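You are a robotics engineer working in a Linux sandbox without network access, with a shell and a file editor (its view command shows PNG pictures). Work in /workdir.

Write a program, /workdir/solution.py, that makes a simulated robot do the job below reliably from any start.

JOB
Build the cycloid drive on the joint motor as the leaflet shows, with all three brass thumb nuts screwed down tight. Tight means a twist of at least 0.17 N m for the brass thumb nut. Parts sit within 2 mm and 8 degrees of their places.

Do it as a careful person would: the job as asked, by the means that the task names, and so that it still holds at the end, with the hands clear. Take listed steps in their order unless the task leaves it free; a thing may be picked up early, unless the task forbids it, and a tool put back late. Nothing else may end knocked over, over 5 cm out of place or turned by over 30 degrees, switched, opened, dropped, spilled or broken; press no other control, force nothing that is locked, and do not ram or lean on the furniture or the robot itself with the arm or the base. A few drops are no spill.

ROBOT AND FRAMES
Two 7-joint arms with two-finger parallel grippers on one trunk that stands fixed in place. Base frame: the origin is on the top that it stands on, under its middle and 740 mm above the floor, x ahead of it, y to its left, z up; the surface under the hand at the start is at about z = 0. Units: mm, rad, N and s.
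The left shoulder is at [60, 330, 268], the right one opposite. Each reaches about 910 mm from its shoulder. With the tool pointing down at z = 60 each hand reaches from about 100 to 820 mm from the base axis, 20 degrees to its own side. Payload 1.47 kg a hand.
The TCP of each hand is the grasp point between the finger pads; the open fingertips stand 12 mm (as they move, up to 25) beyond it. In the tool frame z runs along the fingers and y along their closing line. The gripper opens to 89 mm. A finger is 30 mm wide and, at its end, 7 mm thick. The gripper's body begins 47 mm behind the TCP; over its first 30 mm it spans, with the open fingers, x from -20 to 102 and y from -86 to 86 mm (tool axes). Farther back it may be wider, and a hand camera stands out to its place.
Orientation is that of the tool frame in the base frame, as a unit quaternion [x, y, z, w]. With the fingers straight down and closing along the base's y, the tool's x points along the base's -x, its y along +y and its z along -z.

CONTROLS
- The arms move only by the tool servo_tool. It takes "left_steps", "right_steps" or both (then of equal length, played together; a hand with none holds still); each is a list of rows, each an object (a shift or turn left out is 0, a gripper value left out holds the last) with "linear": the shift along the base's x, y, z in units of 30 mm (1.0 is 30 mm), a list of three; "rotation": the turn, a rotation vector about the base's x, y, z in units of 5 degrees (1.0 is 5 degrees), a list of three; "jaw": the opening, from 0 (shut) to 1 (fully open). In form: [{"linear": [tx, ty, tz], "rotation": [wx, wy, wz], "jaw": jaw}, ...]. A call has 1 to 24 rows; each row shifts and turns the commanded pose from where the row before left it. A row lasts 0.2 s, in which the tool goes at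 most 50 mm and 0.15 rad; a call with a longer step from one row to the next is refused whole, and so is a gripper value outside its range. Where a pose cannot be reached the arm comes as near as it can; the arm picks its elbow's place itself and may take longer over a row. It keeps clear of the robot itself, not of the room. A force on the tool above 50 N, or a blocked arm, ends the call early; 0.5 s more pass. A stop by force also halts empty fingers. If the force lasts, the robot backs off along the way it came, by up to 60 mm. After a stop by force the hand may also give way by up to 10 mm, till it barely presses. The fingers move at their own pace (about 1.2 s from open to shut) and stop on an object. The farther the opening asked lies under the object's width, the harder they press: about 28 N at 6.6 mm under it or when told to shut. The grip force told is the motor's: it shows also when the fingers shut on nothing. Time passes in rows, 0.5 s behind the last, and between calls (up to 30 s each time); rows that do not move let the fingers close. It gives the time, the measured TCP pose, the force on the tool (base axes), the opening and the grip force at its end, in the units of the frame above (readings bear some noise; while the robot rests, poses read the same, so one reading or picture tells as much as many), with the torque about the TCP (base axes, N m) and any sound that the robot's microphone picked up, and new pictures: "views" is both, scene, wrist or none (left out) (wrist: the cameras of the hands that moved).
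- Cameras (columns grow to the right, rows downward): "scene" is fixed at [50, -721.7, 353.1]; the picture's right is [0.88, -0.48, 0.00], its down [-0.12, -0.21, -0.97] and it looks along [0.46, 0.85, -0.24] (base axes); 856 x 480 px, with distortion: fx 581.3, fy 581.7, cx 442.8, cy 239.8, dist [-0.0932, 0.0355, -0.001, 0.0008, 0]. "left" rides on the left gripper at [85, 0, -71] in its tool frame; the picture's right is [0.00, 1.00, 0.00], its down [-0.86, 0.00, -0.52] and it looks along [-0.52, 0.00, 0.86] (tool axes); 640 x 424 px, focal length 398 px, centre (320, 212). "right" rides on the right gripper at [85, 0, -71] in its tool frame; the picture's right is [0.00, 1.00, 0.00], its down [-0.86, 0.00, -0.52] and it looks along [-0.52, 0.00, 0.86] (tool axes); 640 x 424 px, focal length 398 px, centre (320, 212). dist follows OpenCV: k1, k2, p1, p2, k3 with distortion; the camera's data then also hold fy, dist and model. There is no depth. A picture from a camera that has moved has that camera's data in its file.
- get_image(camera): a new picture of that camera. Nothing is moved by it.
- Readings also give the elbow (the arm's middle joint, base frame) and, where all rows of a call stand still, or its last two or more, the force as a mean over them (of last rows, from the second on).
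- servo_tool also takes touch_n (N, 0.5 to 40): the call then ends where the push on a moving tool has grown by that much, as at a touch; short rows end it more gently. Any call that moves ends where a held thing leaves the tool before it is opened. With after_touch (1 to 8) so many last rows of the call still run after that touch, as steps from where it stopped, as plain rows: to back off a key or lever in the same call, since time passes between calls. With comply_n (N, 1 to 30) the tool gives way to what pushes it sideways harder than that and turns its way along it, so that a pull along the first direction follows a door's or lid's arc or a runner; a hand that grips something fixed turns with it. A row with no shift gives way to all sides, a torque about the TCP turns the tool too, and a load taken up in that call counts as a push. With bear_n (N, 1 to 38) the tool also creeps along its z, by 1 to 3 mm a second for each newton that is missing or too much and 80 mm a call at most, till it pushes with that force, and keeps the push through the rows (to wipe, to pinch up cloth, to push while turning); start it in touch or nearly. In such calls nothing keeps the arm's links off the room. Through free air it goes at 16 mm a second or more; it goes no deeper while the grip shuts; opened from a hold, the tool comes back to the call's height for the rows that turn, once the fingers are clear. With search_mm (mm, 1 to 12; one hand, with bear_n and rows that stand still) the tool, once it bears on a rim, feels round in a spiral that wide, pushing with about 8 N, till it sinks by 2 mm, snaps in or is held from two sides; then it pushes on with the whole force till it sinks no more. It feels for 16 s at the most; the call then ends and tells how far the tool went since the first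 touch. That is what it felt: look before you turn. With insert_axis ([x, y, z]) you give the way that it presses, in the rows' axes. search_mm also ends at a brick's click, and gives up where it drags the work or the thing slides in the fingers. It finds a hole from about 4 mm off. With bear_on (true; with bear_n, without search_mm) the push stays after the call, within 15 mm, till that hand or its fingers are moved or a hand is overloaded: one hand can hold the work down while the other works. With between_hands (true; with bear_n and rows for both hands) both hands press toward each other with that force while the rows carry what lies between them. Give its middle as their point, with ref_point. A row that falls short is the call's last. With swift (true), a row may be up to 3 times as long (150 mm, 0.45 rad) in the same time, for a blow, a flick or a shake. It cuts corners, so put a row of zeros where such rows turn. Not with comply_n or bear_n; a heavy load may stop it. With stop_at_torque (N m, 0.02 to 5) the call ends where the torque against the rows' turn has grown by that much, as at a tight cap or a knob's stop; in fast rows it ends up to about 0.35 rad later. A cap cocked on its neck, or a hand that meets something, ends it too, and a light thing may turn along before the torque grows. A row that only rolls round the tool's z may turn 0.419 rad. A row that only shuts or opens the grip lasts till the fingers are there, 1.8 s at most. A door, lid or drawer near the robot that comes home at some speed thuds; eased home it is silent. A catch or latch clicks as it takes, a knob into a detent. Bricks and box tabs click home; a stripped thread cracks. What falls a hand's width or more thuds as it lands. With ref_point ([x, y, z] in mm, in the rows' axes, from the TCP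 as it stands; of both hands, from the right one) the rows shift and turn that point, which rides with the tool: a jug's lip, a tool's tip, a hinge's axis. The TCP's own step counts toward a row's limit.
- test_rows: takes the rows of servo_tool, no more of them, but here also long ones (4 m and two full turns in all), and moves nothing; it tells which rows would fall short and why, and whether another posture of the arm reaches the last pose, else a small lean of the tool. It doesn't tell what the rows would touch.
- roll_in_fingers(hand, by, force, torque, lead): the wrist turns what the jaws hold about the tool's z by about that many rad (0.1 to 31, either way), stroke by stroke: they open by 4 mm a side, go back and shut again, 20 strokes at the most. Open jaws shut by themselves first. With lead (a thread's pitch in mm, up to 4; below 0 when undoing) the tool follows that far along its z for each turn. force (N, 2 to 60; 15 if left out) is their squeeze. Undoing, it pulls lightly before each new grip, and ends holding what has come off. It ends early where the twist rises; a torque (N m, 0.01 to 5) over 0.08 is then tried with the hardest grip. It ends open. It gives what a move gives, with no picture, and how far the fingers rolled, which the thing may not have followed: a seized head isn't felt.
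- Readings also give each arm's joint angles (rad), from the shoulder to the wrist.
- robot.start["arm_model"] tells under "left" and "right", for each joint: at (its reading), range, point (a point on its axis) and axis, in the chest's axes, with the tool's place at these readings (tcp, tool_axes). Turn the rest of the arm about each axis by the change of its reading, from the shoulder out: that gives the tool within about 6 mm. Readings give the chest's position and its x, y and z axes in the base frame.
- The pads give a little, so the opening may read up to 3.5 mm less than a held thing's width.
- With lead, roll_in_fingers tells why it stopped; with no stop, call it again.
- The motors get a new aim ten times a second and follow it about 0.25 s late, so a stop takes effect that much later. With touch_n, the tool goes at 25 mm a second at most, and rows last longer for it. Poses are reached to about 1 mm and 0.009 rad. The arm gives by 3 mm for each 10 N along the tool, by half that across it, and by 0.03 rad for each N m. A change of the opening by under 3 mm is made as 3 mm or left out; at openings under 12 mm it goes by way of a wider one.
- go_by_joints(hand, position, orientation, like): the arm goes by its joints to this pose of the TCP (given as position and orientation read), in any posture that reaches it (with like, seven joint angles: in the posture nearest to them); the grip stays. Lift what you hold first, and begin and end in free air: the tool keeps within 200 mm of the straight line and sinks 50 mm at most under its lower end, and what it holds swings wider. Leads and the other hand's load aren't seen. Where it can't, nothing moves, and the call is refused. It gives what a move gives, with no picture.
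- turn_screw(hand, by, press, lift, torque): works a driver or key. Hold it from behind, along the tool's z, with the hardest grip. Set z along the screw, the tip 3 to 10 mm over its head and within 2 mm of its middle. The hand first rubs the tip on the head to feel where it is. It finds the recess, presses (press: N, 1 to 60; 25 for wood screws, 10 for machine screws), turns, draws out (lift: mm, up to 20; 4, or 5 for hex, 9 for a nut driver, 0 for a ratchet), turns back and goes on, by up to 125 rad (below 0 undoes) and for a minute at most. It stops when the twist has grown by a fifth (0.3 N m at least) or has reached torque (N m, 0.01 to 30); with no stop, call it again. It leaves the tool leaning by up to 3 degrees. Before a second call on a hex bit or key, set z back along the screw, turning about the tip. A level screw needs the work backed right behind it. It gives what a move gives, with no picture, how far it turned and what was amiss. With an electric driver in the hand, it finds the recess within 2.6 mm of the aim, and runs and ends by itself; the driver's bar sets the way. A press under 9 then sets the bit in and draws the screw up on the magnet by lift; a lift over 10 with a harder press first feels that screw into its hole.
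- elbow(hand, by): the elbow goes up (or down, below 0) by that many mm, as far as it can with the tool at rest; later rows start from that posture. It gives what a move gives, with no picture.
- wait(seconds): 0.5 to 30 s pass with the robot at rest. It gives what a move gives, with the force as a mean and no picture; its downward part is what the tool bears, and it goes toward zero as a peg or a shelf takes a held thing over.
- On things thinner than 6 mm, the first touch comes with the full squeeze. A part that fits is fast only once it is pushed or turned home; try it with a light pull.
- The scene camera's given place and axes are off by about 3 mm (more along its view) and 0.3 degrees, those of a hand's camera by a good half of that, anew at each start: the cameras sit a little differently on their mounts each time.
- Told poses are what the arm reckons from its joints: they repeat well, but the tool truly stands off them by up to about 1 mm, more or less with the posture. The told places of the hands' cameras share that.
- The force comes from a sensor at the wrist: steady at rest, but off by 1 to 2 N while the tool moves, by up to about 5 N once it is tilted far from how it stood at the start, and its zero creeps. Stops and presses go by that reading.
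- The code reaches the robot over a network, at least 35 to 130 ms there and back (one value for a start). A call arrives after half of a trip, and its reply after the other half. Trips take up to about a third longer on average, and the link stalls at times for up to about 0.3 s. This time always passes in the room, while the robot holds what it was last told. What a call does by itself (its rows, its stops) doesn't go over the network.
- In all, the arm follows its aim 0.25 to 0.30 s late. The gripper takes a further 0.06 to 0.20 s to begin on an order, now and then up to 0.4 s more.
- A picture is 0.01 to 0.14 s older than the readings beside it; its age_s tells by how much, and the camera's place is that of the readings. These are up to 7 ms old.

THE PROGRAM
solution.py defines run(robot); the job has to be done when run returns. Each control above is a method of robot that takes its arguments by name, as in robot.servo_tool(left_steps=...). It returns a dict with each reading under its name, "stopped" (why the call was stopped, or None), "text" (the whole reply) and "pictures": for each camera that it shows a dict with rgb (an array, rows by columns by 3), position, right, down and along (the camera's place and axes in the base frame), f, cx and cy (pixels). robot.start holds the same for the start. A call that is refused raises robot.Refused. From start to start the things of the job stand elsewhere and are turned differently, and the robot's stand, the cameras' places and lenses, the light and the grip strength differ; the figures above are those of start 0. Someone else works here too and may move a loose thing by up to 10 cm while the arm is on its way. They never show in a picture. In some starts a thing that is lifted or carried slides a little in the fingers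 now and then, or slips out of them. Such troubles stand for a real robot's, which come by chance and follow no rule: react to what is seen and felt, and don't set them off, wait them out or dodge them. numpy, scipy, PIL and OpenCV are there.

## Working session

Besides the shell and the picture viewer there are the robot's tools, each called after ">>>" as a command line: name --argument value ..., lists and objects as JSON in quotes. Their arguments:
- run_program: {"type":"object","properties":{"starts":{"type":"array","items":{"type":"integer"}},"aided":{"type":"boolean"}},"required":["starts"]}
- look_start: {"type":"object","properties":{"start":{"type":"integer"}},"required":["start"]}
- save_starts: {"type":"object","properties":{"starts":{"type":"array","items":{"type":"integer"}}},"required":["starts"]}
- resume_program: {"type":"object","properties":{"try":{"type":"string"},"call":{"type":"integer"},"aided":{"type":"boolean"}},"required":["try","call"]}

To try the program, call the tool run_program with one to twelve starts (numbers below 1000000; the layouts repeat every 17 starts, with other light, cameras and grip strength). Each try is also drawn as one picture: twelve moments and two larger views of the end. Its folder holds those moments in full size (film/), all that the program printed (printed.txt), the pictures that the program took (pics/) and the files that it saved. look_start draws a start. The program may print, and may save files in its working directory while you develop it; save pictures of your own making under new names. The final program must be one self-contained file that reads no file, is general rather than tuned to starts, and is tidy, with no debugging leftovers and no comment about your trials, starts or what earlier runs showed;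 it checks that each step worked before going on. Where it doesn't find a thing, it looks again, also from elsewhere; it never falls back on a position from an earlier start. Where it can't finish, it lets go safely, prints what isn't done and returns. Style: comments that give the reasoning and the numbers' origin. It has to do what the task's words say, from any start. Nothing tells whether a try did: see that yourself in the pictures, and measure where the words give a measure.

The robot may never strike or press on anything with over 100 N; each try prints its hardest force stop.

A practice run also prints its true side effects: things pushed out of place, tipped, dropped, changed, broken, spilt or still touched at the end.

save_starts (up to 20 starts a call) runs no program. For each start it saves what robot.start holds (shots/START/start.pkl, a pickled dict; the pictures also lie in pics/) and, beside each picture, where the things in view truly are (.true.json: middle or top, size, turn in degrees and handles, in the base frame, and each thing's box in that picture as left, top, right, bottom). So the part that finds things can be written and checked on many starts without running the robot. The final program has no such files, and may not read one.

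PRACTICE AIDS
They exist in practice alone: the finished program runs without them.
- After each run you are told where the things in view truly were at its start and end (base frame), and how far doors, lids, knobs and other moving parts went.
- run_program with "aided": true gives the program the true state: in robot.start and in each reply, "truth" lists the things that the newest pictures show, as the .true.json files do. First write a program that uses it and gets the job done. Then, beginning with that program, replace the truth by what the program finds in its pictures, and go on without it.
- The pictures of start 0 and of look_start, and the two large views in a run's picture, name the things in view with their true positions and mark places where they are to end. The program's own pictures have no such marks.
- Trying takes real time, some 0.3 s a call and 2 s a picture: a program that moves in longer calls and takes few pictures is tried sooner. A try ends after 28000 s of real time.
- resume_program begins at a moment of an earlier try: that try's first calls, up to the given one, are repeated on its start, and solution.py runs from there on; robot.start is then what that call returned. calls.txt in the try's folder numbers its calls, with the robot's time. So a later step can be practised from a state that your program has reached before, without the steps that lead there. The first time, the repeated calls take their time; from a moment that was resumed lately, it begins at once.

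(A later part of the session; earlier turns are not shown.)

```bash
cd /workdir/dev; cat p1_base.py p2_view.py p3_shapes.py
```

```text
"""Builds the cycloid drive on the joint motor, in the leaflet's order.

The hand cameras survey the table and are calibrated on the motor. Each part is looked at from close by, gripped,
measured in the fingers, lowered by touch and checked in a picture. Lengths are in mm, angles in rad; the sizes of the
parts and of the gripper were measured in the hand cameras' pictures.
"""
import re
from collections import namedtuple
from contextlib import suppress
from functools import lru_cache
from itertools import cycle, islice, product

import cv2
import numpy as np
from scipy.spatial.transform import Rotation

TURN = 2 * np.pi


class Trouble(Exception):
    """A step went wrong in a way that the program can't mend."""


class Missed(Exception):
    """A part is not where it was thought to be, so the table has to be looked over again."""


def unit(angle):
    return np.stack([np.cos(angle), np.sin(angle)], -1)


def bearing(vector):
    return np.arctan2(vector[1], vector[0])


def wrap(angle, period=TURN):
    return (angle + period / 2) % period - period / 2


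def spin(vector):
    return Rotation.from_rotvec(vector).as_matrix()


def lattice(*axes):
    return np.stack(np.meshgrid(*axes, indexing='ij'), -1)


def attitude(yaw, lean=0., twist=0.):
    """Axes turned by twist about z, then leant by lifting the side that x points to, then turned by yaw."""
    return Rotation.from_euler('ZYZ', [yaw, -lean, twist]).as_matrix()


def placed(points, pose):
    """Where the points of a thing are when it stands at the pose (x, y, z, yaw[, lean[, twist]])."""
    return points @ attitude(*pose[3:]).T + pose[:3]


def pose_of(place, axes):
    yaw, lean = bearing(-axes[:, 2]), np.arccos(np.clip(axes[2, 2], -1, 1))
    return np.r_[place, yaw, lean, bearing(axes[:, 0] @ attitude(yaw, lean))]


def drum(x, y, radius, bottom, top):
    """Points round an upright cylinder."""
    angle, z = lattice(np.arange(16) * TURN / 16, np.linspace(bottom, top, 5)).reshape(-1, 2).T
    return np.c_[[x, y] + radius * unit(angle), z]


def gap(points, cylinders):
    """The least distance of the points from the upright cylinders (x, y, radius, bottom, top), up to 50 mm."""
    x, y, radius, bottom, top = np.reshape(cylinders, (-1, 5)).T
    aside = np.hypot(points[:, :1] - x, points[:, 1:2] - y) - radius
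    return np.maximum(aside, np.maximum(points[:, 2:] - top, bottom - points[:, 2:])).min(initial=50)


# ---------------------------------------------------------------- the robot's build

SHOULDER = {'left': np.array([60., 330.]), 'right': np.array([60., -330.])}
FULL_OPENING = 89.

# Upright cylinders (x, y, radius, bottom, top): the arms' feet, columns and shoulders, the trunk and its bracket.
ROBOT = [(*at, *size) for at in SHOULDER.values() for size in ((64, 0, 12), (50, 0, 200), (70, 200, 340))] \
    + [(0, 0, 47, 0, 60), (0, 0, 40, 60, 400), (45, 0, 30, 75, 115)]

# The hand frame is the tool frame turned over: x points to the camera's side and z up the wrist.
FLIP = np.diag([1., -1., -1.])
# The camera's nominal place and axes (right, down, along) in the hand frame; calibration finds what it is off by.
CAMERA_PLACE = np.array([85., 0., 71.])
CAMERA_AXES = np.array([[0, -1, 0], [-.856, 0, .517], [-.517, 0, -.856]]).T
# Boxes (x0, x1, y0, y1, z0, z1) in the hand frame. A finger's count y from its pad and z from its tip.
FINGER = [(-15, 15, 0, 7, 0, 20), (-15, 15, 0, 12.5, 20, 43), (-16, 16, 0, 31, 43, 56), (-17, 17, 0, 55, 56, 95)]
BODY = [(-25, 32, -54, 54, 43, 150), (-56, -25, -35, 35, 78, 118), (30, 103, -24, 24, 56, 85),
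        (103, 116, -24, 24, 70, 97), (-40, 40, -40, 40, 150, 280)]


def tip_reach(opening):
    """How far the fingertips stand beyond the TCP; the fingers swing back as they open."""
    return np.interp(opening, [30, 45, 60, 89], [25.1, 23.7, 21, 12.3])


def tip_depth(opening, lean):
    """How far the lowest corner of the fingertips lies under the TCP."""
    return tip_reach(opening) * np.cos(lean) + 15 * abs(np.sin(lean))


def finger_boxes(opening):
    return [(x0, x1, *sorted(side * (opening / 2 + np.array([y0, y1]))), z0 - tip_reach(opening), z1 - tip_reach(opening))
            for x0, x1, y0, y1, z0, z1 in FINGER for side in (-1, 1)]


@lru_cache
def hand_points(opening):
    """Points on the hand's surface: close together on the fingers, which pass between pins, sparse elsewhere."""
    points = []
    for box in finger_boxes(opening) + BODY:
        low, high = np.array(box[::2], float), np.array(box[1::2], float)
        counts = np.ceil((high - low) / ([3.5, 3.5, 10] if low[2] < 10 else 18)).astype(int) + 1
        block = lattice(*map(np.linspace, low, high, counts)).reshape(-1, 3)
        points.append(block[((block == low) | (block == high)).any(1)])
    return np.concatenate(points)


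# ---------------------------------------------------------------- pictures

class View:
    """A picture of a hand camera, scaled so that the grey table reads 1 in all three colours."""

    def __init__(self, picture, place, axes, opening, mount):
        rgb = picture['rgb'].astype(np.float32)
        plain = (np.ptp(rgb, axis=2) < .25 * rgb.max(2)) & (rgb.min(2) > 30)
        grey = np.median(rgb[plain][::7], 0) if plain.mean() > .02 else rgb.mean() + 1
        self.image = cv2.GaussianBlur(rgb / grey, (0, 0), .6)
        self.focal, self.centre = picture['f'], np.array([picture['cx'], picture['cy']]) - .5
        self.hand = place, axes
        self.remount(mount)
        self.free = np.zeros(rgb.shape[:2], np.uint8)
        self.free[3:-3, 3:-3] = 1
        for box in finger_boxes(opening)[:6]:
            self.block(place + lattice(box[:2], box[2:4], box[4:]).reshape(-1, 3) @ axes.T, self.free)

    def remount(self, mount):
        """mount: how far the camera is off its nominal place, in its own axes (mm, mrad)."""
        place, axes = self.hand
        self.eye = place + axes @ (CAMERA_PLACE + CAMERA_AXES @ mount[:3])
        self.axes = axes @ CAMERA_AXES @ spin(mount[3:] / 1000)

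    def in_hand(self):
        """Goes over to the hand frame, in which a held part stands still."""
        place, axes = self.hand
        self.eye, self.axes = (self.eye - place) @ axes, axes.T @ self.axes
        return self

    def project(self, points):
        seen = (points - self.eye) @ self.axes
        return seen[..., :2] / np.maximum(seen[..., 2:], 1.) * self.focal + self.centre

    def ground(self, pixels, z):
        rays = np.c_[(pixels - self.centre) / self.focal, np.ones(len(pixels))] @ self.axes.T
        return self.eye + rays * (z - self.eye[2]) / np.minimum(rays[:, 2:], -.05)

    def block(self, corners, mask):
        """Clears from the mask what lies behind the convex body with these corners."""
        corners = corners[(corners - self.eye) @ self.axes[:, 2] > 15]
        if len(corners) > 2:
            cv2.fillConvexPoly(mask, cv2.convexHull(self.project(corners).round().astype(np.int32)), 0)

    def warmth(self):
        """About 0.5 on bronze, brass and orange, 0 on grey, -0.5 on blue, whatever the shade."""
        return (self.image[..., 0] - self.image[..., 2]) / (self.image.sum(2) + .25)

    def hued(self, least, most):
        """Mask of the strongly coloured pixels with a hue between these (degrees)."""
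        hue, saturation, value = cv2.split(cv2.cvtColor(self.image, cv2.COLOR_RGB2HSV))
        return (hue > least) & (hue < most) & (saturation > .5) & (value > .25)


def sample(image, pixels):
    flat = pixels.reshape(-1, 2).astype(np.float32)
    rows = np.resize(flat, (len(flat) // 1024 + 1, 1024, 2))  # remap takes no very long rows
    values = cv2.remap(image, rows, None, cv2.INTER_LINEAR)
    return values.reshape(-1, *image.shape[2:])[:len(flat)].reshape(*pixels.shape[:-1], *image.shape[2:])


# ---------------------------------------------------------------- shapes, and fitting them to pictures

# How the inner side of an edge differs from the outer: weights of red, green and blue, and whether the sign is known.
WARM, BLUE, RED = (1, 0, -1, 1), (-1, 0, 1, 1), (1, -1, 0, 1)
DARK, LIGHT, STEEL = (-.33, -.33, -.33, 1), (.33, .33, .33, 1), (.33, .33, .33, 0)

PINS = 40 * unit(np.arange(8) * TURN / 8)
POSTS = 63 * unit(np.arange(3) * TURN / 3)
HUB_PINS = 21 * unit(np.arange(7) * TURN / 7)
ECCENTRIC = 3.


def edges(points, outward, look, rise=0., along=None):
    """One row for each point of an edge: its place, the way out of the body, the edge's direction and its look."""
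    outward = np.c_[outward, np.full(len(points), rise)]
    along = np.cross([0, 0, 1], outward) if along is None else np.broadcast_to(along, points.shape)
    return np.c_[points, outward, along, np.tile(look, (len(points), 1))]


def curve_normals(curve):
    step = np.roll(curve, -1, 0) - np.roll(curve, 1, 0)
    return step[:, ::-1] * [1, -1] / np.linalg.norm(step, axis=1)[:, None]


def outline(curve, bottom, top, look, eye, ends=slice(None)):
    """Silhouette of a prism on an anticlockwise curve: the rims where just one of wall and end face shows."""
    curve, outward, rows = curve[ends], curve_normals(curve)[ends], []
    facing = ((eye[:2] - curve) * outward).sum(1) > 0
    for z, rise in ((bottom, -1), (top, 1)):
        rim = facing != ((eye[2] - z) * rise > 0)
        rows.append(edges(np.c_[curve, np.full(len(curve), z)], outward, look, rise / 2)[rim])
    return np.concatenate(rows)


def circle(radius, centre=(0, 0)):
    return centre + radius * unit(np.linspace(0, TURN, int(12 + 2.5 * abs(radius)), endpoint=False))


def ring(radius, z, look, eye):
    """A circle on the top of a thing or, at z = 0, on its underside. With a radius below 0 the look lies outside it."""
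    curve = circle(radius)
    rows = edges(np.c_[curve, np.full(len(curve), z)], curve / radius, look)
    return rows[:len(rows) if (eye[2] - z) * (1 if z else -1) > .2 * np.hypot(*eye[:2]) else 0]


def flanks(centre, radius, bottom, top, look, eye):
    """The two straight edges of a cylinder's silhouette; none where it is seen nearly end on."""
    to_eye = eye[:2] - centre
    distance = np.hypot(*to_eye)
    count = int((top - bottom) / 2.5 + 2) if distance > radius + .15 * abs(eye[2] - top) else 0
    outward = unit(bearing(to_eye) + np.repeat([-1, 1], count) * np.arccos(min(radius / distance, 1)))
    return edges(np.c_[centre + radius * outward, np.tile(np.linspace(bottom, top, count), 2)], outward, look, along=[0, 0, 1])


def barrel(radius, bottom, top, look, eye, centre=(0, 0)):
    """The whole silhouette of a cylinder."""
    return np.r_[outline(circle(radius, centre), bottom, top, look, eye), flanks(centre, radius, bottom + 1, top - 1, look, eye)]


def unhidden(rows, eye, cylinders):
    """Those edge points that none of the cylinders (x, y, radius, bottom, top) hides."""
    rows, (x, y, radius, bottom, top) = np.concatenate(rows), np.array(cylinders, float).T
    start = rows[:, None, :3] + .8 * rows[:, None, 3:6] + .002 * (eye - rows[:, None, :3])
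    ray, offset = eye - start, np.c_[x, y] - start[..., :2]
    enter, leave = np.sort([(z - start[..., 2]) / (ray[..., 2] + 1e-9) for z in (bottom, top)], 0).clip(0, 1)
    nearest = np.clip((offset * ray[..., :2]).sum(2) / (ray[..., :2] ** 2).sum(2), enter, leave)
    miss = np.linalg.norm(offset - nearest[..., None] * ray[..., :2], axis=2)
    return rows[~((leave > enter) & (miss < radius)).any(1)]


def motor_shape(eye):
    side = np.c_[np.full(28, 75.), np.linspace(-71, 71, 28)]
    plate = np.concatenate([side @ spin([0, 0, k * TURN / 4])[:2, :2].T for k in range(4)])
    deck = outline(circle(72), 38, 45.3, LIGHT, eye)
    behind = deck[:, :3] + (deck[:, :3] - eye) * (4 - deck[:, 2:3]) / (deck[:, 2:3] - eye[2])
    beyond = abs(behind[:, :2]).max(1) - 75
    deck[beyond > 0, 9:] = STEEL
    rows = [outline(plate, 0, 4, DARK, eye), deck[abs(beyond) > 3]]
    rows += [flanks(pin, 3, 48, 59, STEEL, eye) for pin in PINS] + [flanks(post, 6, 48, 67, STEEL, eye) for post in POSTS]
    return unhidden(rows, eye, [(0, 0, 72, 38, 45.3), (0, 0, 9, 46, 77)] + [(*pin, 3, 46, 63) for pin in PINS]
                    + [(*post, 6, 46, 71) for post in POSTS] + [(*post, 3, 71, 89) for post in POSTS])


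def cam_shape(eye):
    """The flanks and the near half of the top's rim; the foot is lost in its own shadow."""
    rim = ring(6.4, 59.3, LIGHT, eye)
    return np.r_[flanks((0, 0), 6.4, 47, 59, STEEL, eye), rim[rim[:, :2] @ eye[:2] > 0]]


def roller_shape(eye):
    return np.concatenate([barrel(6.7, .7, 13.2, WARM, eye)] + [ring(3.9, z, DARK, eye) for z in (0, 14)])


def nut_shape(eye):
    rows = [barrel(11.45, 4.8, 12.9, WARM, eye), barrel(7.8, .4, 4, WARM, eye), ring(7.6, 0, STEEL, eye)]
    return unhidden(rows + [ring(3.5, z, DARK, eye) for z in (0, 13)], eye, [(0, 0, 11.4, 4, 12.5), (0, 0, 7.6, .4, 5)])


def bearing_shape(eye, radius, height, seal, colour):
    return np.concatenate([barrel(radius - .2, .6, height - .8, STEEL, eye)]
                          + [ring(rim, z, colour, eye) for rim in (-seal[0], seal[1]) for z in (0, height)])


def small_bearing_shape(eye):
    return bearing_shape(eye, 11, 14, (8, 9.6), RED)


def large_bearing_shape(eye):
    return bearing_shape(eye, 18.5, 10, (14.3, 16.3), BLUE)


def lobes():
    """The cycloid that runs round eight rollers of radius 7 on the pin circle, with a lobe along x."""
    angle = np.linspace(0, TURN, 140, endpoint=False)
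    path = 40 * unit(angle) + ECCENTRIC * unit(8 * angle)
    normal = 40 * unit(angle) + 8 * ECCENTRIC * unit(8 * angle)
    return path - 7.65 * normal / np.linalg.norm(normal, axis=1)[:, None]


def disc_shape(eye):
    return unhidden([outline(lobes(), 0, 7.7, WARM, eye), ring(14.5, 18, STEEL, eye)], eye, [(0, 0, 14.8, 8, 18)])


def hub_shape(eye):
    rows = [barrel(26.8, 16, 20.5, STEEL, eye), ring(26.4, 21, STEEL, eye), ring(11, 50, STEEL, eye), flanks((0, 0), 12, 24, 47, STEEL, eye)]
    return unhidden(rows + [barrel(2.5, .6, 17, DARK, eye, pin) for pin in HUB_PINS], eye, [(0, 0, 26.8, 15.5, 20.9), (0, 0, 11.8, 21, 49.5)])


def cover_shape(eye):
    along = np.linspace(28, 61, 14)
    edge = np.c_[along, np.interp(along, [28, 63], [14.7, 10.2])]
    arm = np.r_[edge * [1, -1], [63, 0] + 10.2 * unit(np.linspace(-1.4, 1.4, 13)), edge[::-1]]
    rows = [outline(arm @ attitude(k * TURN / 3)[:2, :2].T, 0, 6, BLUE, eye, slice(1, -1)) for k in range(3)]
    return np.r_[unhidden(rows, eye, [(0, 0, 24.3, 0, 18)]), ring(24.3, 18, STEEL, eye), ring(18.9, 18, STEEL, eye)]


def sighted(view, shape, pose):
    """The shape's edge points that the view shows: place on the thing, pixel, outward normal in the picture, look."""
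    rows = shape((view.eye - pose[:3]) @ attitude(*pose[3:]))
    pixels, out, ahead = (view.project(placed(rows[:, :3] + shift, pose)) for shift in (0, .2 * rows[:, 3:6], .2 * rows[:, 6:9]))
    normals = (ahead - pixels)[:, ::-1] * [1, -1]
    normals *= np.sign((normals * (out - pixels)).sum(1))[:, None] / (np.linalg.norm(normals, axis=1)[:, None] + 1e-9)
    shown = (sample(view.free, pixels + 3 * normals) > 0) & (sample(view.free, pixels - 3 * normals) > 0)
    return rows[shown, :3], pixels[shown], normals[shown], rows[shown, 9:]


def contrast(view, pixels, normals, looks, span=1.):
    """How well the step across each pixel fits its look. The last axis but one of pixels runs over the edge points."""
    step = ((sample(view.image, pixels - span * normals) - sample(view.image, pixels + span * normals)) * looks[:, :3]).sum(-1)
    return np.where(looks[:, 3] > 0, step, abs(step))


def nearest_edges(view, pixels, normals, looks, reach):
    """Distance along the normals to the best edge within reach (px), and its strength; 0 where there is none."""
    offsets = np.arange(-reach - .5, reach + .6, .5)
    steps = contrast(view, pixels + offsets[:, None, None] * normals, normals, looks)
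    best = steps.argmax(0)
    middle = np.clip(best, 1, len(offsets) - 2)
    before, peak, after = (steps[middle + k, np.arange(len(best))] for k in (-1, 0, 1))
    shift = offsets[middle] + .25 * np.clip((before - after) / np.minimum(before - 2 * peak + after, -1e-6), -1, 1)
    return shift, np.where(best == middle, peak, 0)


FAINT = .02  # the least step that counts as an edge: a few times the grain of a blurred picture


def search(views, shape, poses, reach, depth=0., step=1.):
    """That one of the poses, shifted by up to reach sideways and depth in z, at which the shape's edges show best."""
    side = np.arange(-reach, reach + step / 2, step)
    shifts, found = lattice(side, side, np.arange(-depth, depth + 1, 2 * step)).reshape(-1, 1, 3), []
    for pose in poses:
        scores = 0
        for view in views:
            points, _, normals, looks = sighted(view, shape, pose)
            if len(points):
                span = max(1.5, .7 * step * view.focal / np.linalg.norm(view.eye - pose[:3]))
                steps = contrast(view, view.project(placed(points, pose) + shifts), normals, looks, span)
                scores = scores + np.tanh(steps / (5 * FAINT)).sum(1) / (len(points) + 10)
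        found.append((np.max(scores), *(pose[:3] + shifts[np.argmax(scores), 0]), *pose[3:]))
    return np.array(max(found)[1:])


def settle(views, shape, values, spread, arrange, reaches):
    """Robust least squares on the edges. arrange(values) sets the views up and gives the pose; spread is the prior.

    Blur makes a body look a little larger or smaller all round. That swell is fitted too, or it would pass for nearness.
    """
    first = values = np.r_[values, 0.]
    prior = np.r_[spread, .7] ** -2.
    for reach in reaches:
        pose = arrange(values[:-1])
        sights = [sighted(view, shape, pose) for view in views]
        shift, strength = np.concatenate([nearest_edges(view, *sight[1:], reach) for view, sight in zip(views, sights)], 1)
        shift -= values[-1]
        slopes = []
        for nudge in np.diag(np.minimum(spread, .01)):
            pose = arrange(values[:-1] + nudge)
            slopes.append(np.concatenate([((view.project(placed(points, pose)) - pixels) * normals).sum(1)
                                          for view, (points, pixels, normals, _) in zip(views, sights)]) / nudge.sum())
        slopes = np.array(slopes + [np.ones(len(shift))])
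        # Neighbouring points err alike, so they count as fewer than they are.
        weight = np.clip(strength / FAINT - 1, 0, 2) / (1 + (shift / (.35 * reach)) ** 2) * 2 / np.sqrt(len(shift) + 4)
        values = values + np.linalg.solve((slopes * weight) @ slopes.T + np.diag(prior),
                                          (slopes * weight) @ shift + (first - values) * prior)
    arrange(values[:-1])
    return values[:-1], ((strength > 2 * FAINT) & (abs(shift) < 1.2)).sum() / (len(shift) + 5)


def calibrate(views, motor):
    """The motor's pose and the camera's true mount, from views all round the motor."""
    def arrange(values):
        for view in views:
            view.remount(values[4:])
        return values[:4]

    spread = np.array([10, 10, .001, .1, 2, 2, 2, 3, 3, 3])
    values, share = settle(views, motor_shape, np.r_[motor, np.zeros(6)], spread, arrange, (16, 12, 9, 7, 5, 4, 3, 3, 2, 2, 2, 2))
    return values[:4], values[4:], share


def find_cam(views, motor):
    """The direction in which the cam stands off the motor's axis, in the motor's frame."""
    def pose(angle):
        return np.r_[placed(np.r_[ECCENTRIC * unit(angle[0]), 0], motor), 0]

    tries = [settle(views, cam_shape, np.array([angle]), np.array([.5]), pose, (3, 3, 2, 2)) for angle in np.arange(12) * TURN / 12]
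    return max(tries, key=lambda result: result[1])[0][0]


# ---------------------------------------------------------------- parts

# shape: its edges; solids: cylinders that hold it; width and grip: the diameter and height at which it is gripped;
# ledge: the top of what is wider below that; period: the turn after which it looks the same; entry and seat: the
# height of its underside where it first has to fit and where it rests; rests: the leans at which it lies still.
Kind = namedtuple('Kind', 'shape solids width grip ledge period entry seat rests')
COVER_SOLIDS = [(0, 0, 24.5, 0, 18), (0, 0, 29, 0, 6)] \
    + [(*(post * at / 63), radius, 0, 6) for post in POSTS for at, radius in ((32, 16), (48, 13.5), (63, 10.5))]
EITHER_END = (0, TURN / 4)  # rollers and bearings are the same both ways up
KINDS = {
    'roller': Kind(roller_shape, [(0, 0, 7, 0, 14)], 14, 7, 0, 0, 63, 46, EITHER_END),
    'small bearing': Kind(small_bearing_shape, [(0, 0, 11, 0, 14)], 22, 7, 0, 0, 60, 46, EITHER_END),
    'disc': Kind(disc_shape, [(0, 0, 36, 0, 8), (0, 0, 15, 0, 18)], 30, 14, 8, TURN / 7, 60, 46, (0,)),
    'hub': Kind(hub_shape, [(0, 0, 27, 0, 21), (0, 0, 12, 0, 50)], 24, 36, 21, TURN / 7, 64, 48, (0, 2.05, np.pi)),
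    'large bearing': Kind(large_bearing_shape, [(0, 0, 18.5, 0, 10)], 37, 5, 0, 0, 98, 69, EITHER_END),
    'cover': Kind(cover_shape, COVER_SOLIDS, 49, 12.5, 6, TURN / 3, 89, 71, (0,)),
    'nut': Kind(nut_shape, [(0, 0, 11.75, 4.5, 13), (0, 0, 8, 0, 4.5)], 23.5, 7.5, 0, 0, 89, 82.3, (0, TURN / 4, np.pi)),
}
MOTOR_SOLIDS = [(0, 0, 75, 0, 4), (0, 0, 72, 0, 46), (0, 0, 9.5, 46, 60), (0, 0, 3, 46, 77)] \
    + [(x, y, 25, 0, 7) for x in (-58, 58) for y in (-58, 58)] + [(*pin, 3, 46, 63) for pin in PINS] \
    + [(*post, radius, 46, top) for post in POSTS for radius, top in ((6, 71), (3, 89))]


def solids_at(solids, pose):
    solids = np.array(solids, float)
    base = placed(solids[:, [0, 1, 3]], pose)
    return np.c_[base[:, :2], solids[:, 2], base[:, 2], solids[:, 4] + pose[2]]


class Part:
    """A part at a pose of its underside's middle. One that is astray may lie on top of something, and askew."""

    def __init__(self, name, place, axes, astray=False):
        self.name, self.kind, self.astray = name, KINDS[name], astray
        self.place, self.axes, self.pose = place, axes, pose_of(place, axes)
        self.middle = place + self.kind.grip * axes[:, 2]  # the point that the fingers take between them
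        self.heading, self.views = bearing(axes[:, 0]), []  # close views of it, as long as nothing has touched it
        self.tilt = min(self.pose[4], np.pi - self.pose[4]) if self.kind.rests is EITHER_END else self.pose[4]

    @classmethod
    def resting(cls, name, spot, yaw=0., lean=0., astray=False):
        """The part with its middle over the spot and its lowest point at the spot's height."""
        part = cls(name, np.zeros(3), attitude(yaw, lean))
        return cls(name, spot - np.r_[part.middle[:2], part.bottom()], part.axes, astray)

    def moved(self, place, axes):
        return Part(self.name, place + axes @ self.place, axes @ self.axes, self.astray)

    def held_at(self, place, axes):
        """The part in the frame of a hand with this place and these axes."""
        return self.moved(-place @ axes, axes.T)

    def points(self):
        return np.concatenate([drum(*solid) for solid in self.kind.solids]) @ self.axes.T + self.place

    def bottom(self):
        return self.points()[:, 2].min()

    def solids(self):
        if self.pose[4] < .05:
            return solids_at(self.kind.solids, self.pose)
        points = self.points()
        return [(*self.middle[:2], np.linalg.norm((points - self.middle)[:, :2], axis=1).max(), *np.sort(points[:, 2])[[0, -1]])]

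    def fitted(self, views, spread):
        """The part as it lies on its edges, and the share of the edges that bear it out.

        spread: how far it may be off along x, y and z, in tilt and in its turn about z.
        """
        def arrange(values):
            turn = spin(values[3:])
            return pose_of(self.middle + values[:3] + turn @ (self.place - self.middle), turn @ self.axes)

        spread = np.maximum(spread, 1e-4)[[0, 1, 2, 3, 3, 4]]
        values, share = settle(views, self.kind.shape, np.zeros(6), spread, arrange, (4, 4, 3, 3, 2, 2, 2))
        pose = arrange(values)
        return Part(self.name, pose[:3], attitude(*pose[3:]), self.astray), share

    def located(self, views, reach, spread, depth=0., turns=(0,)):
        """As fitted, after a search among these turns about the upright through its middle."""
        poses = [pose_of(self.middle + turn @ (self.place - self.middle), turn @ self.axes) for turn in map(attitude, turns)]
        pose = search(views, self.kind.shape, poses, reach, depth)
        return Part(self.name, pose[:3], attitude(*pose[3:]), self.astray).fitted(views, spread)

    def identified(self, views, reach):
        """As located, for the one of its ways of resting that fits best. A part that fell may lie in any of them."""
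        results, spot = [], np.r_[self.middle[:2], self.bottom() * self.astray]
        depth, spread = (6, (3, 3, 4, .1, .1)) if self.astray else (0, (3, 3, .4, 0, .1))
        for lean in self.kind.rests:
            # On its side a roller looks much the same a quarter turn on, so each quarter gets a fit of its own.
            for turns in [np.arange(0, self.kind.period + .01, .05)] if lean in (0, np.pi) else np.arange(24).reshape(4, 6) * TURN / 24:
                part, share = Part.resting(self.name, spot, 0, lean, self.astray).located(views, reach, spread, depth, turns)
                results.append((share + .08 * (lean == 0), part, share))  # in doubt it stands upright, as nearly all do
        return max(results, key=lambda result: result[0])[1:]
```

```bash
cd /workdir/dev; cat p4_survey.py p5_arm.py
```

```text
# ---------------------------------------------------------------- finding things on the table

CELL = 2.
TABLE = lattice(np.arange(20, 760, CELL), np.arange(-540, 640, CELL))
LEAFLET_SLOPE = np.tan(np.radians(64))
WALL, RIG = 600, -440  # y from the motor of the wall on the left and of another job's rig on the right


def flatten(view, layer, z):
    """The layer as seen from above on the level z, on the cells of TABLE."""
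    lens = np.c_[np.eye(3, 2) * view.focal, np.r_[view.centre, 1]]
    mapping = lens @ view.axes.T @ np.c_[[0, CELL, 0], [CELL, 0, 0], np.r_[TABLE[0, 0], z] - view.eye]
    return cv2.warpPerspective(layer.astype(np.float32), mapping, TABLE.shape[1::-1], flags=cv2.WARP_INVERSE_MAP | cv2.INTER_LINEAR)


def annulus(inner, outer, order=0):
    steps = np.arange(-int(outer / CELL) - 1, int(outer / CELL) + 2) * CELL
    offset = steps[:, None] + 1j * steps
    weight = np.clip(np.minimum(abs(offset) - inner, outer - abs(offset)) / CELL + .5, 0, 1)
    return weight / weight.sum() * np.exp(1j * order * np.angle(offset))


def ring_mean(flat, inner, outer):
    return cv2.filter2D(flat, -1, annulus(inner, outer).real)


def roundness(view, radius, z):
    """Near 1 where a circle of edges, light or dark, runs round a cell."""
    along_x, along_y = np.gradient(flatten(view, np.log(view.image.mean(2) + .1), z))
    doubled = (along_x + 1j * along_y) ** 2 / (along_x ** 2 + along_y ** 2 + .03 ** 2)
    kernel = annulus(radius - 1, radius + 1, 2)
    return cv2.filter2D(doubled.real, -1, kernel.real) + cv2.filter2D(doubled.imag, -1, kernel.imag)


def best_cell(scores, masks):
    """The cell with the best mean over the views that show it; lone views count less."""
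    slack = np.ones((3, 3), np.uint8)  # the views agree to about one cell
    total = sum(cv2.dilate(score, slack) * mask for score, mask in zip(scores, masks))
    mean = cv2.GaussianBlur(total / (sum(masks) + .5), (0, 0), 1)
    return TABLE.reshape(-1, 2)[mean.argmax()], mean.max()


def find_motor(views):
    """The motor shows as a round deck over a black plate."""
    scores = [roundness(view, 72, 45) + ring_mean(flatten(view, view.image.mean(2) < .35, 4), 70, 90) for view in views]
    return best_cell(scores, [ring_mean(flatten(view, view.free, 45), 0, 72) ** 2 for view in views])


def find_leaflet(views, motor):
    """Pose of the middle of the leaflet's front edge, by its two lower rows: pictures with blank paper between."""
    marks = np.array([(100, 30, 1), (100, 50, 1), (-75, 45, .5), (-120, 45, .5), (-97, 22, .5), (-97, 65, .5),
                      (175, 45, -1), (20, 45, -1), (-25, 45, -1), (-170, 45, -1)]
                     + [(across, 115, 1) for across in (-150, -50, 50, 150)]
                     + [(across, 125, -1) for across in (-195, -100, -8, 107)])  # across, height, inked or blank
    points = np.c_[marks[:, 1] / LEAFLET_SLOPE, marks[:, :2]]
    yaws = np.radians(np.arange(-12, 13, 2))
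    places = lattice(np.arange(160, 320, 4), np.arange(-200, 200, 4), [0]).reshape(-1, 1, 1, 3) + [*motor[:2], 0]
    points = places + np.array([placed(points, [0, 0, 0, yaw]) for yaw in yaws])
    ink = seen = 0
    for view in views:
        mask = view.free.copy()
        view.block(drum(*motor[:2], 110, 0, 50), mask)
        darkest = view.image.min(2)
        paper = cv2.morphologyEx(darkest, cv2.MORPH_CLOSE, np.ones((91, 91)))
        layer = cv2.GaussianBlur(np.clip(2 * (1 - darkest / (paper + .01)), 0, 1), (0, 0), 4)
        both = sample(np.dstack([layer * mask, mask]).astype(np.float32), view.project(points))
        ink, seen = ink + both[..., 0], seen + both[..., 1]
    score = ((ink + .1) / (seen + .3)) @ marks[:, 2] / 8
    i, j = np.unravel_index(score.argmax(), score.shape)
    return np.r_[places[i, 0, 0], yaws[j]]


def leaflet_points(pose):
    """The leaflet is an A3 sheet, 420 mm wide, that leans back over its own foot to a height of 265 mm."""
    across, z, back = lattice(np.linspace(-214, 214, 15), np.linspace(0, 265, 12), [0, 1]).reshape(-1, 3).T
    return placed(np.c_[np.where(back, 195 - z * 60 / 265, z / LEAFLET_SLOPE - 3), across, z], pose)


def fixed_solids(motor, leaflet):
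    """Cylinders for all that stays: the robot, the motor, the leaflet as a flight of steps, the wall and the rig."""
    steps = [(back + 32, across, 40, 0, min((back + 22) * LEAFLET_SLOPE, 267))
             for back in range(0, 133, 22) for across in np.linspace(-190, 190, 11)]
    room = [(motor[0], motor[1] + WALL + 5000, 5000, 0, 2000), (motor[0] + 110, motor[1] + RIG - 200, 200, 0, 130)]
    return np.concatenate([ROBOT, solids_at(MOTOR_SOLIDS, motor), solids_at(steps, leaflet), room])


def mask_without(view, bodies):
    """Mask of the pixels that show none of these convex bodies, nor the robot."""
    mask = view.free.copy()
    for body in bodies + [drum(*cylinder) for cylinder in ROBOT]:
        view.block(body, mask)
    return mask


def motor_bodies(motor):
    plate = placed(lattice([-76, 76], [-76, 76], [0, 4]).reshape(-1, 3), motor)
    return [plate, drum(*motor[:2], 74, 0, 46), drum(*motor[:2], 72, 46, 98)]


def seal(view, look, radius, z):
    """How much more of its colour the ring of a bearing's seal has than the steel inside and outside it."""
    flat = flatten(view, view.image @ np.float32(look[:3]) / (view.image.sum(2) + .5), z)
    steel = np.maximum(ring_mean(flat, 0, radius - 3), ring_mean(flat, radius + 3, radius + 6))
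    return ring_mean(flat, radius - 1, radius + 1) - steel


def colour(view, mask, hues, inner, outer, beyond, z):
    """How much more of these hues the ring between two radii has than the table beyond a third."""
    flat = flatten(view, view.hued(*hues) * mask, z)
    return ring_mean(flat, inner, outer) - ring_mean(flat, beyond, beyond + 4)


# How much each cell looks like a part that rests at the height z; about 1 where it is in plain view. In the scaled
# pictures bronze has a hue of 32 to 37 degrees, brass 39 to 46, the disc 13 to 27 and the cover 211 to 225.
LIKENESS = {
    'cover': lambda view, mask, z: 1.3 * colour(view, mask, (200, 240), 19, 28, 60, z + 8),
    'disc': lambda view, mask, z: 1.2 * colour(view, mask, (8, 28), 14, 33, 40, z + 6),
    'nut': lambda view, mask, z: 1.2 * colour(view, mask, (37, 55), 5, 12, 19, z + 10),
    'roller': lambda view, mask, z: 1.3 * colour(view, mask, (27, 42), 0, 7, 14, z + 7),
    'hub': lambda view, mask, z: roundness(view, 27, z + 21) + roundness(view, 12, z + 50),
    'large bearing': lambda view, mask, z:
        roundness(view, 18.5, z + 7) + roundness(view, 12, z + 10) + 5 * seal(view, BLUE, 15.2, z + 10),
    'small bearing': lambda view, mask, z:
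        roundness(view, 11, z + 9) + roundness(view, 6.5, z + 14) + 5 * seal(view, RED, 8.8, z + 14),
}


def likeliest(name, views, masks, zone, z):
    """(quality, x, y, z) of the place in the zone that looks most like the part. Only at its true height do views agree."""
    _, _, radius, _, top = KINDS[name].solids[0]
    shown = [ring_mean(flatten(view, mask, z + top), 0, radius) ** 4 * zone for view, mask in zip(views, masks)]
    place, quality = best_cell([LIKENESS[name](view, mask, z) for view, mask in zip(views, masks)], shown)
    return quality, *place, z


def mask_out(part, views, masks):
    """The views disagree by about 2 mm, so that much more is masked."""
    for (view, mask), (x, y, radius, bottom, top) in product(zip(views, masks), part.solids()):
        view.block(drum(x, y, radius + 2, bottom, top), mask)


# ---------------------------------------------------------------- moving an arm

PARKED = {'left': np.array([400., 340, 360, 0, 0]), 'right': np.array([400., -340, 360, 0, 0])}
# Joint angles near the parked poses. An arm keeps its posture from there on; the left elbow has to lean in, off the wall.
POSTURE = {'left': [-1., -.7, .7, 2.1, .4, 1.6, -.45], 'right': [0, -.48, 0, 2.19, 0, 1.42, 0]}


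class Arm:
    """One arm. A pose is (x, y, z, yaw, lean) of its hand frame, with the yaw not wrapped: joint 7 has its ends."""

    def __init__(self, robot, side):
        self.robot, self.side, self.shoulder = robot, side, SHOULDER[side]
        self.model, self.chest = robot.start['arm_model'][side], robot.start['chest position']
        self.mount, self.motor = np.zeros(6), None
        self.held, self.span = None, 0.  # the part in the hand frame, and the opening at which it is held
        self.yaw, self.usual_swing = 0., None
        self.read(robot.start, anew=True)

    def read(self, reply, anew=False):
        """Takes in a reply; anew, rows count from where the tool stands. Gives why the call stopped, or None."""
        stopped = reply['stopped']
        self.place = np.array(reply[self.side + '_position'], float)
        self.axes = Rotation.from_quat(reply[self.side + '_orientation']).as_matrix() @ FLIP
        self.opening, self.elbow = reply[self.side + '_gripper_width'], np.array(reply[self.side + '_elbow'])
        self.joints = np.array(reply[self.side + '_joint angles'])
        self.yaw += wrap(bearing(self.axes[:, 1]) - TURN / 4 - self.yaw)
        lost = self.held and (self.opening < self.span - 3 or 'left the tool' in (stopped or ''))
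        if anew or stopped or lost:
            self.aim = self.place, self.axes
        if lost:
            self.held = None
            raise Missed
        return stopped

    def outward(self, place):
        """The yaw that puts the camera on the far side from the shoulder: the middle of joint 7's range."""
        return bearing(place[:2] - self.shoulder)

    def wrist_range(self, pose):
        """How far from the shoulder's axis the wrist is: under 205 mm the elbow is at its end, over 690 it is straight."""
        return np.hypot(*(pose[:2] - 250 * np.sin(pose[4]) * unit(pose[3]) - self.shoulder))

    def pose(self):
        place, axes = self.aim
        return np.r_[place, self.yaw + wrap(bearing(axes[:, 1]) - TURN / 4 - self.yaw), np.arctan2(axes[2, 0], axes[2, 2])]

    def arc(self, start, goal, step):
        """Poses from start to goal that swing round the shoulder, so that the arm never folds up on the way."""
        first, last = (np.r_[np.hypot(*(pose[:2] - self.shoulder)), self.outward(pose), pose[2:]] for pose in (start, goal))
        change = last - first
        length = np.linalg.norm(change[:3] * [1, max(first[0], last[0]), 1])
        count = int(np.ceil(max(length / step, np.hypot(*change[3:]) / .125, 1)))  # a row may turn 0.15 rad
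        way = first + np.arange(1, count + 1)[:, None] / count * change
        return list(np.c_[self.shoulder + way[:, :1] * unit(way[:, 1]), way[:, 2:]])

    def through(self, stops, step):
        return [pose for start, goal in zip([self.pose(), *stops], stops) for pose in self.arc(start, goal, step)]

    def rows(self, frames):
        return [{'linear': list((place - before) / 30),
                 'rotation': list(Rotation.from_matrix(axes @ turned.T).as_rotvec(degrees=True) / 5)}
                for (before, turned), (place, axes) in zip([self.aim, *frames], frames)]

    def reaches(self, way, then):
        """Whether the arm can follow the way and then take these poses. The test takes 24 rows, so the way is thinned out."""
        poses = way[::-1][::len(way) // (24 - len(then)) + 1][::-1] + list(then)
        rows = self.rows([(pose[:3], attitude(*pose[3:])) for pose in poses])
        return 'every row is in reach' in self.robot.test_rows(**{self.side + '_steps': rows})['text']

    def behaves(self, poses, most_y):
        """Whether the elbow stays under this y on the way, and no joint meets its end: there the elbow would jump round.

        The arm turns its joints as little as it can, so its way is foreseen by the pseudo-inverse of its model.
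        """
        joints, (low, high) = self.joints, np.transpose(self.model['range']) + [[.06], [-.06]]
        for pose in np.repeat(poses, 2, 0):  # two Newton steps to each, damped near singular postures
            axes = np.r_[self.model['axis'], self.model['tool_axes']]
            points = np.r_[self.model['point'], [self.model['tcp']]] + self.chest
            for k, turn in reversed(list(enumerate(spin(axes[:7] * (joints - self.model['at'])[:, None])))):
                axes[k:], points[k:] = axes[k:] @ turn.T, (points[k:] - points[k]) @ turn.T + points[k]
            turn = Rotation.from_matrix(attitude(*pose[3:]) @ FLIP @ axes[7:]).as_rotvec()
            slopes = np.c_[np.cross(axes[:7], points[7] - points[:7]) / 300, axes[:7]]  # 300 mm count as 1 rad
            joints = joints + slopes @ np.linalg.solve(slopes.T @ slopes + .003 * np.eye(6), np.r_[(pose[:3] - points[7]) / 300, turn])
            beyond = abs(joints - joints.clip(low, high)) > abs(self.joints - self.joints.clip(low, high)) + .01
            if beyond.any() or points[3, 1] > max(most_y, self.elbow[1] + 5):
                return False
        return True

    def play(self, frames, opening=None, **options):
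        """Moves through (place, axes) frames. Gives why it stopped on the way, or None."""
        for first in range(0, len(frames), 24):
            rows = self.rows(frames[first:first + 24])
            if opening is not None:
                rows[0]['jaw'] = opening / FULL_OPENING
            self.aim = frames[first + len(rows) - 1]
            stopped = self.read(self.robot.servo_tool(**{self.side + '_steps': rows}, **options))
            if stopped or np.linalg.norm(self.place - self.aim[0]) > 5:
                self.aim = self.place, self.axes
                return stopped or 'the arm fell short'
        return None

    def go(self, stops, opening=None, step=40., **options):
        return self.play([(pose[:3], attitude(*pose[3:])) for pose in self.through(stops, step)], opening, **options)

    def shift(self, by, turn=(0, 0, 0), step=20., **options):
        """A straight move from the commanded pose. A last row that stands still lets the arm settle."""
        count = int(np.ceil(max(np.linalg.norm(by) / step, np.linalg.norm(turn) / .1, 1)))
        return self.play([(self.aim[0] + share * np.array(by), spin(share * np.array(turn)) @ self.aim[1])
                          for share in np.minimum(np.arange(1, count + 2) / count, 1)], **options)

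    def home_in(self, goal):
        """The arm reaches poses in steps of about 1 mm and 0.01 rad. This takes the step that is nearest the goal."""
        for _ in range(3):
            off, turn = goal[:3] - self.place, Rotation.from_matrix(attitude(*goal[3:]) @ self.axes.T).as_rotvec()
            if abs(off[:2]).max() < .6 and abs(turn).max() < .007:
                return
            self.shift(np.round(off * .9), turn * (abs(turn) > .006))

    def swing(self):
        """How far the elbow stands beside the upright plane through shoulder and hand."""
        return (self.elbow[:2] - self.shoulder) @ unit(self.outward(self.place) + TURN / 4)

    def swung_out(self):
        """The elbow can creep round over many moves."""
        return self.usual_swing is None or abs(self.swing() - self.usual_swing) > 30

    def take_posture(self):
        goal = PARKED[self.side]
        orientation = Rotation.from_matrix(attitude(*goal[3:]) @ FLIP).as_quat()
        reply = self.robot.go_by_joints(hand=self.side, position=list(goal[:3]), orientation=list(orientation),
                                        like=POSTURE[self.side])
        self.yaw = goal[3]
        self.read(reply, anew=True)
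        self.usual_swing = self.swing()

    def jaws(self, opening):
        self.held = None
        self.read(self.robot.servo_tool(**{self.side + '_steps': [{'jaw': opening / FULL_OPENING}]}))

    def look(self):
        """A picture bears no readings, so they are taken just before it, with the arm at rest."""
        self.read(self.robot.wait(seconds=.5))
        picture = self.robot.get_image(camera=self.side)['pictures'][self.side]
        return View(picture, self.place, self.axes, self.opening, self.mount)
```

```bash
cd /workdir/dev; sed -n 1,270p p6_job.py
```

```text
# ---------------------------------------------------------------- the workplace

# Poses for the survey, all above the leaflet's top. Two rows: one looks back at the arms' feet, one ahead.
SURVEY = {'left': [(540, 330, 340, 0, .35), (540, 80, 340, 0, .35), (340, 80, 330, -.3, 0), (340, 340, 330, 0, 0)],
          'right': [(540, -260, 340, 0, .35), (540, -40, 340, 0, .35), (340, -80, 330, .3, 0), (340, -300, 330, 0, 0)]}
MARGIN = 8  # kept from everything on the way
FOREARM = 135  # kept between elbow and wall: the forearm's axis passes 78 mm off the elbow, and it is 45 mm in radius
LIFT = 16  # parts are carried this low over the table: just above the small ones, and not far to fall


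def raised(pose, by):
    return pose + [0, 0, by, 0, 0]


def backed(pose, by):
    """The hand drawn back along its fingers."""
    return pose + np.r_[by * attitude(*pose[3:])[:, 2], 0, 0]


class Workplace:
    """What stands where, and how the hands get about without touching it."""

    def __init__(self, robot):
        self.robot = robot
        self.arms = [Arm(robot, side) for side in SHOULDER]
        self.busy = None
        self.motor = self.leaflet = self.fixed = None
        self.cam = np.zeros(2)
        self.loose, self.built, self.mistaken = [], [], []
        self.wanted = dict.fromkeys(KINDS, 1) | {'roller': len(PINS), 'nut': len(POSTS)}
        self.shifts = cycle([(0, 0), (-25, 70), (30, -70)])

    def solids(self, besides=None):
        return np.concatenate([self.fixed] + [part.solids() for part in self.loose + self.built if part is not besides])

    @staticmethod
    def near(points, solids):
        """The solids that come within 30 mm of the points' box."""
        low, high = points.min(0) - 30, points.max(0) + 30
        aside = np.linalg.norm(solids[:, :2] - solids[:, :2].clip(low[:2], high[:2]), axis=1)
        return solids[(aside < solids[:, 2]) & (solids[:, 4] > low[2])]

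    def clearance(self, points, poses, solids):
        """The least gap that these points of the hand frame keep, over all poses; the hand's body also from the table."""
        gaps = []
        for pose in poses:
            at = placed(points, pose)
            gaps += [gap(at, self.near(at, solids)), at[points[:, 2] > 40, 2].min()]
        return min(gaps)

    def headroom(self, points, pose, solids):
        """The least z of the hand at which these points of it pass over the table and what stands on it."""
        at = placed(points, raised(pose, -pose[2]))
        x, y, radius, _, top = self.near(at, solids[solids[:, 4] < 300]).T  # what is taller has to be gone round
        over = np.hypot(at[:, :1] - x, at[:, 1:2] - y) < radius + MARGIN
        return (np.max(over * (top + MARGIN), axis=1, initial=LIFT) - at[:, 2]).max()

    @staticmethod
    def bulk(arm, opening=None):
        """Points on the hand and on what it holds."""
        return np.concatenate([hand_points(max(arm.opening, opening or 0))] + ([arm.held.points()] if arm.held else []))

    def travel(self, arm, goal, opening=None, then=()):
        """Goes to the goal by a clear way, provided that the arm can then take the further poses. Tells whether it did.

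        An empty hand flies level; one with a part keeps low, and climbs only over what is in the way.
        """
        points, solids, step = self.bulk(arm, opening), self.solids(), 20 if arm.held else 35
        for detour in (False, True):
            start = arm.pose()
            middle = (start + goal) / 2
            middle[:2] = arm.shoulder + 360 * unit(arm.outward(middle))
            way = np.array([start] + arm.through([middle] * detour + [goal], step))
            heights = np.array([self.headroom(points, pose, solids) for pose in way])
            if arm.held:
                apart = np.maximum(abs(np.arange(len(way))[:, None] - np.arange(len(way))) - 1, 0)
                way[:, 2] = np.maximum((heights - 25 * apart).max(1), min(start[2], goal[2]))
            else:
                way[:, 2] = max(*heights, start[2], goal[2])
            way = arm.through([*way, goal], 1.3 * step)
            if self.clearance(points, way, solids) >= min(MARGIN, self.clearance(points, [start, goal], solids)) - 2 \
                    and arm.behaves([*way, *then], self.motor[1] + WALL - FOREARM) \
                    and arm.reaches(way, then) and not arm.go(way, opening):
                return True
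        return False

    def engage(self, arm):
        """Only one arm works at a time; the other waits high up on its own side."""
        if self.busy not in (None, arm):
            self.park(self.busy)
        if arm.swung_out():
            self.park(arm)
        self.busy = arm

    def park(self, arm):
        goal = PARKED[arm.side]
        arrived = np.allclose(arm.place, goal[:3], atol=2) or self.motor is not None and self.travel(arm, goal)
        if not arrived:
            arm.shift([0, 0, max(goal[2] - arm.place[2], 0)])
        if not arrived or arm.swung_out():
            arm.take_posture()
        self.busy = None

    def overview(self, arm, shift):
        """Pictures of this arm's half of the table, with the fingers shut so that they hide little."""
        self.engage(arm)
        self.park(arm)
        views = []
        for pose in SURVEY[arm.side]:
            arm.go([pose + np.r_[shift, 0, 0, 0]], opening=0)
            views.append(arm.look())
        arm.go([PARKED[arm.side]])
        return views

    def round_motor(self, arm):
        """Close pictures of the motor from four sides."""
        self.engage(arm)
        yaws = arm.outward(self.motor) + np.array([-1.9, -.65, .65, 1.9])
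        return [arm.look() for yaw in yaws if self.travel(arm, np.r_[self.motor[:2] + 25 * unit(yaw), 195, yaw, 0], 0)]

    def calibrate(self, arm):
        """Each arm keeps its own figure of the motor, so that its own errors cancel."""
        views = self.round_motor(arm)
        if len(views) < 2:
            raise Trouble(f'the {arm.side} hand could not look at the motor')
        quarters = [[self.motor + [0, 0, 0, k * TURN / 4 + turn] for turn in np.linspace(-.15, .15, 7)] for k in range(4)]
        guesses = [search(views[:1], motor_shape, poses, 10, step=2) for poses in quarters]
        arm.motor, arm.mount, share = max((calibrate(views, pose) for pose in guesses), key=lambda result: result[2])
        if share < .4:
            raise Trouble('the motor does not look as expected')
        self.motor, self.fixed = arm.motor, fixed_solids(arm.motor, self.leaflet)
        for view in views:
            view.remount(arm.mount)
        self.cam += unit(find_cam(views, arm.motor))

    def survey(self):
        """Finds all loose parts anew. If any is missing, it adds views from other places and from round the motor."""
        views = []
        for _ in range(2):
            shift = next(self.shifts)
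            fresh = [(arm, self.overview(arm, shift)) for arm in self.arms]
            views += [view for _, some in fresh for view in some]
            if self.motor is None:
                place, quality = find_motor(views)
                if quality < .3:
                    continue
                self.motor = np.r_[place, 0, 0]
                self.leaflet = find_leaflet(views, self.motor)
                self.fixed = fixed_solids(self.motor, self.leaflet)
                for arm, some in fresh:
                    self.calibrate(arm)
                    for view in some:
                        view.remount(arm.mount)
            self.sort_out(views)
            if not self.missing():
                return
        if self.motor is None:
            raise Trouble('the motor was not found')
        views += self.round_motor(self.arms[int(self.motor[1] < 0)])
        for name in self.missing():
            self.hunt(name, views)

    def missing(self):
        return [name for name, count in self.wanted.items() for _ in range(count - sum(part.name == name for part in self.loose))]

    def zone(self, name):
        """The cells of TABLE where this part may yet be: between wall and rig, and off the parts already found."""
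        zone = (TABLE[..., 0] > 40) & (TABLE[..., 1] > self.motor[1] + RIG) & (TABLE[..., 1] < self.motor[1] + WALL - 10)
        for *centre, radius, _, _ in [solid for part in self.loose for solid in part.solids()]:
            zone &= np.linalg.norm(TABLE - centre, axis=2) > radius + 3
        for part in self.mistaken:
            zone &= (np.linalg.norm(TABLE - part.middle[:2], axis=2) > 8) | (part.name != name)
        return zone

    def sort_out(self, views):
        """Lists the parts on the open table, the plainest first. Each is masked out, so that one next to it shows alone."""
        masks = [mask_without(view, motor_bodies(self.motor) + [leaflet_points(self.leaflet)]) for view in views]
        self.loose = []
        for name in LIKENESS:
            for _ in range(self.wanted[name]):
                quality, *spot = likeliest(name, views, masks, self.zone(name), 0)
                if quality < .45:
                    break
                part = Part.resting(name, spot)
                if name == 'cover':  # its arms are in the way of other things
                    part, _ = part.located(views, 3, (3, 3, 0, 0, .1), turns=np.arange(0, TURN / 3, .1))
                self.loose.append(part)
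                mask_out(part, views, masks)

    def hunt(self, name, views):
        """Looks for a part that may have fallen on its side, or onto the motor's plate, its deck or what is built on it."""
        masks, zone = [mask_without(view, [leaflet_points(self.leaflet)]) for view in views], self.zone(name)
        for part in self.loose + [part for part in self.built if {part.name, name} <= {'roller', 'nut'}]:
            mask_out(part, views, masks)
        deck = zone & (np.linalg.norm(TABLE - self.motor[:2], axis=2) < 75)
        quality, *spot = max(likeliest(name, views, masks, deck if z > 3 else zone, z) for z in (3, *range(46, 95, 8)))
        if quality > .15:
            self.loose.append(Part.resting(name, spot, astray=True))


# ---------------------------------------------------------------- picking up and putting down

# Leans of the hand. Beyond the first the camera would meet the table, beyond the last the gripper's body.
LEANS = (-.7, -.6, -.45, -.3, 0, .5, .75, 1., 1.15)
# pose: of the hand when it grips; width: of the part between the pads; opening: of the fingers on their way there.
Grasp = namedtuple('Grasp', 'cost arm pose width opening')


def lowerings(held, width):
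    """(cost, lean of the hand, the part's lean at rest) for the ways to put a held part down, the best first.

    Leaning the hand stands a fallen part up: let go within 0.5 rad of upright, it drops onto its foot.
    """
    ways = []
    for lean in LEANS:
        part = held.moved(np.zeros(3), attitude(0, lean))
        fall = max(part.bottom() + tip_depth(width, lean) + 1.5, 0)  # where the fingertips meet the table first
        ways += [(20 * rank + 8 * abs(part.tilt - rest) + fall + abs(lean), lean, rest)
                 for rank, rest in enumerate(held.kind.rests) if abs(part.tilt - rest) < (.25 if rest else .52)]
    return sorted(ways)


class Picker(Workplace):
    def __init__(self, robot):
        super().__init__(robot)
        self.failed = []  # poses at which a grip came to nothing

    def grasps(self, part, leans, offsets):
        """Ways to grip the part, the best first; offsets are the places across the pads where it may lie."""
        kind, solids, found = part.kind, self.solids(part), []
        floor, length = part.bottom() + kind.ledge * (part.tilt < .5), max(solid[4] for solid in kind.solids)
        if abs(part.axes[2, 2]) > .8:
            sides = [(yaw, kind.width) for yaw in np.arange(24) * TURN / 24]
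        else:  # on its side, it is taken across its axis or by its ends
            sides = [(part.pose[3] + k * TURN / 4, length if k % 2 else kind.width) for k in range(4)]
        for (yaw, width), lean, offset in product(sides, leans, offsets):
            axes, opening = attitude(yaw, lean), width + (6 if part.astray else 10)
            place = part.middle - axes @ [offset, 0, 4 - tip_reach(width)]
            place[2] = max(place[2], floor + 2.2 + tip_depth(width, lean))
            held, points, pose = part.held_at(place, axes), hand_points(opening), np.r_[place, yaw, lean]
            ways = lowerings(held, width)
            # The pads have to cover the part's middle or, on an upright part, at least its top 3 mm.
            spots = [held.middle] + [held.place + (length - 3) * held.axes[:, 2]] * int(part.tilt < .5)
            hold = max(min(z + tip_reach(width), 15 - abs(x), 4) for x, _, z in spots)
            if not ways or hold < 1:
                continue
            room = min(self.clearance(points, [backed(pose, by) for by in (0, 45, 100, 160)], solids),
                       5 * gap((placed(points, pose) - part.place) @ part.axes, kind.solids))
            for arm in self.arms:
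                turn = wrap(yaw - arm.outward(place))
                if room > 1.5 and abs(turn) < 2.65 and 205 < arm.wrist_range(pose) < 690:  # joint 7 ends at about 3 rad
                    across = max(-place[1] * np.sign(arm.shoulder[1]), 0)
                    cost = ways[0][0] + abs(arm.wrist_range(pose) - 380) / 60 + across / 40 + 2 * (arm is not self.busy) \
                        + abs(turn) + 4 * abs(lean) - min(room, 10) - hold \
                        + 8 * sum(np.allclose(place, at, atol=15) and np.allclose(axes, its, atol=.4) for at, its in self.failed)
                    found.append(Grasp(cost, arm, np.r_[place, arm.outward(place) + turn, lean], width, opening))
        return sorted(found, key=lambda grasp: grasp.cost)

    def approach(self, part):
        """Brings a hand to where it looks at the part; upright and squarely if possible. Gives the grasp, or None."""
        squarely = [([0], [0])] if part.tilt < .1 and not part.astray else []
        for leans, offsets in squarely + [(LEANS, (0, -5, 5, -10, 10))]:
            grasps = self.grasps(part, leans, offsets)
            for arm in dict.fromkeys(grasp.arm for grasp in grasps):
                self.engage(arm)
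                for grasp in [grasp for grasp in grasps if grasp.arm is arm][:40]:
                    if abs(arm.opening - grasp.opening) > 3:
                        arm.jaws(grasp.opening)  # how near the arm goes to the robot's body depends on it
```

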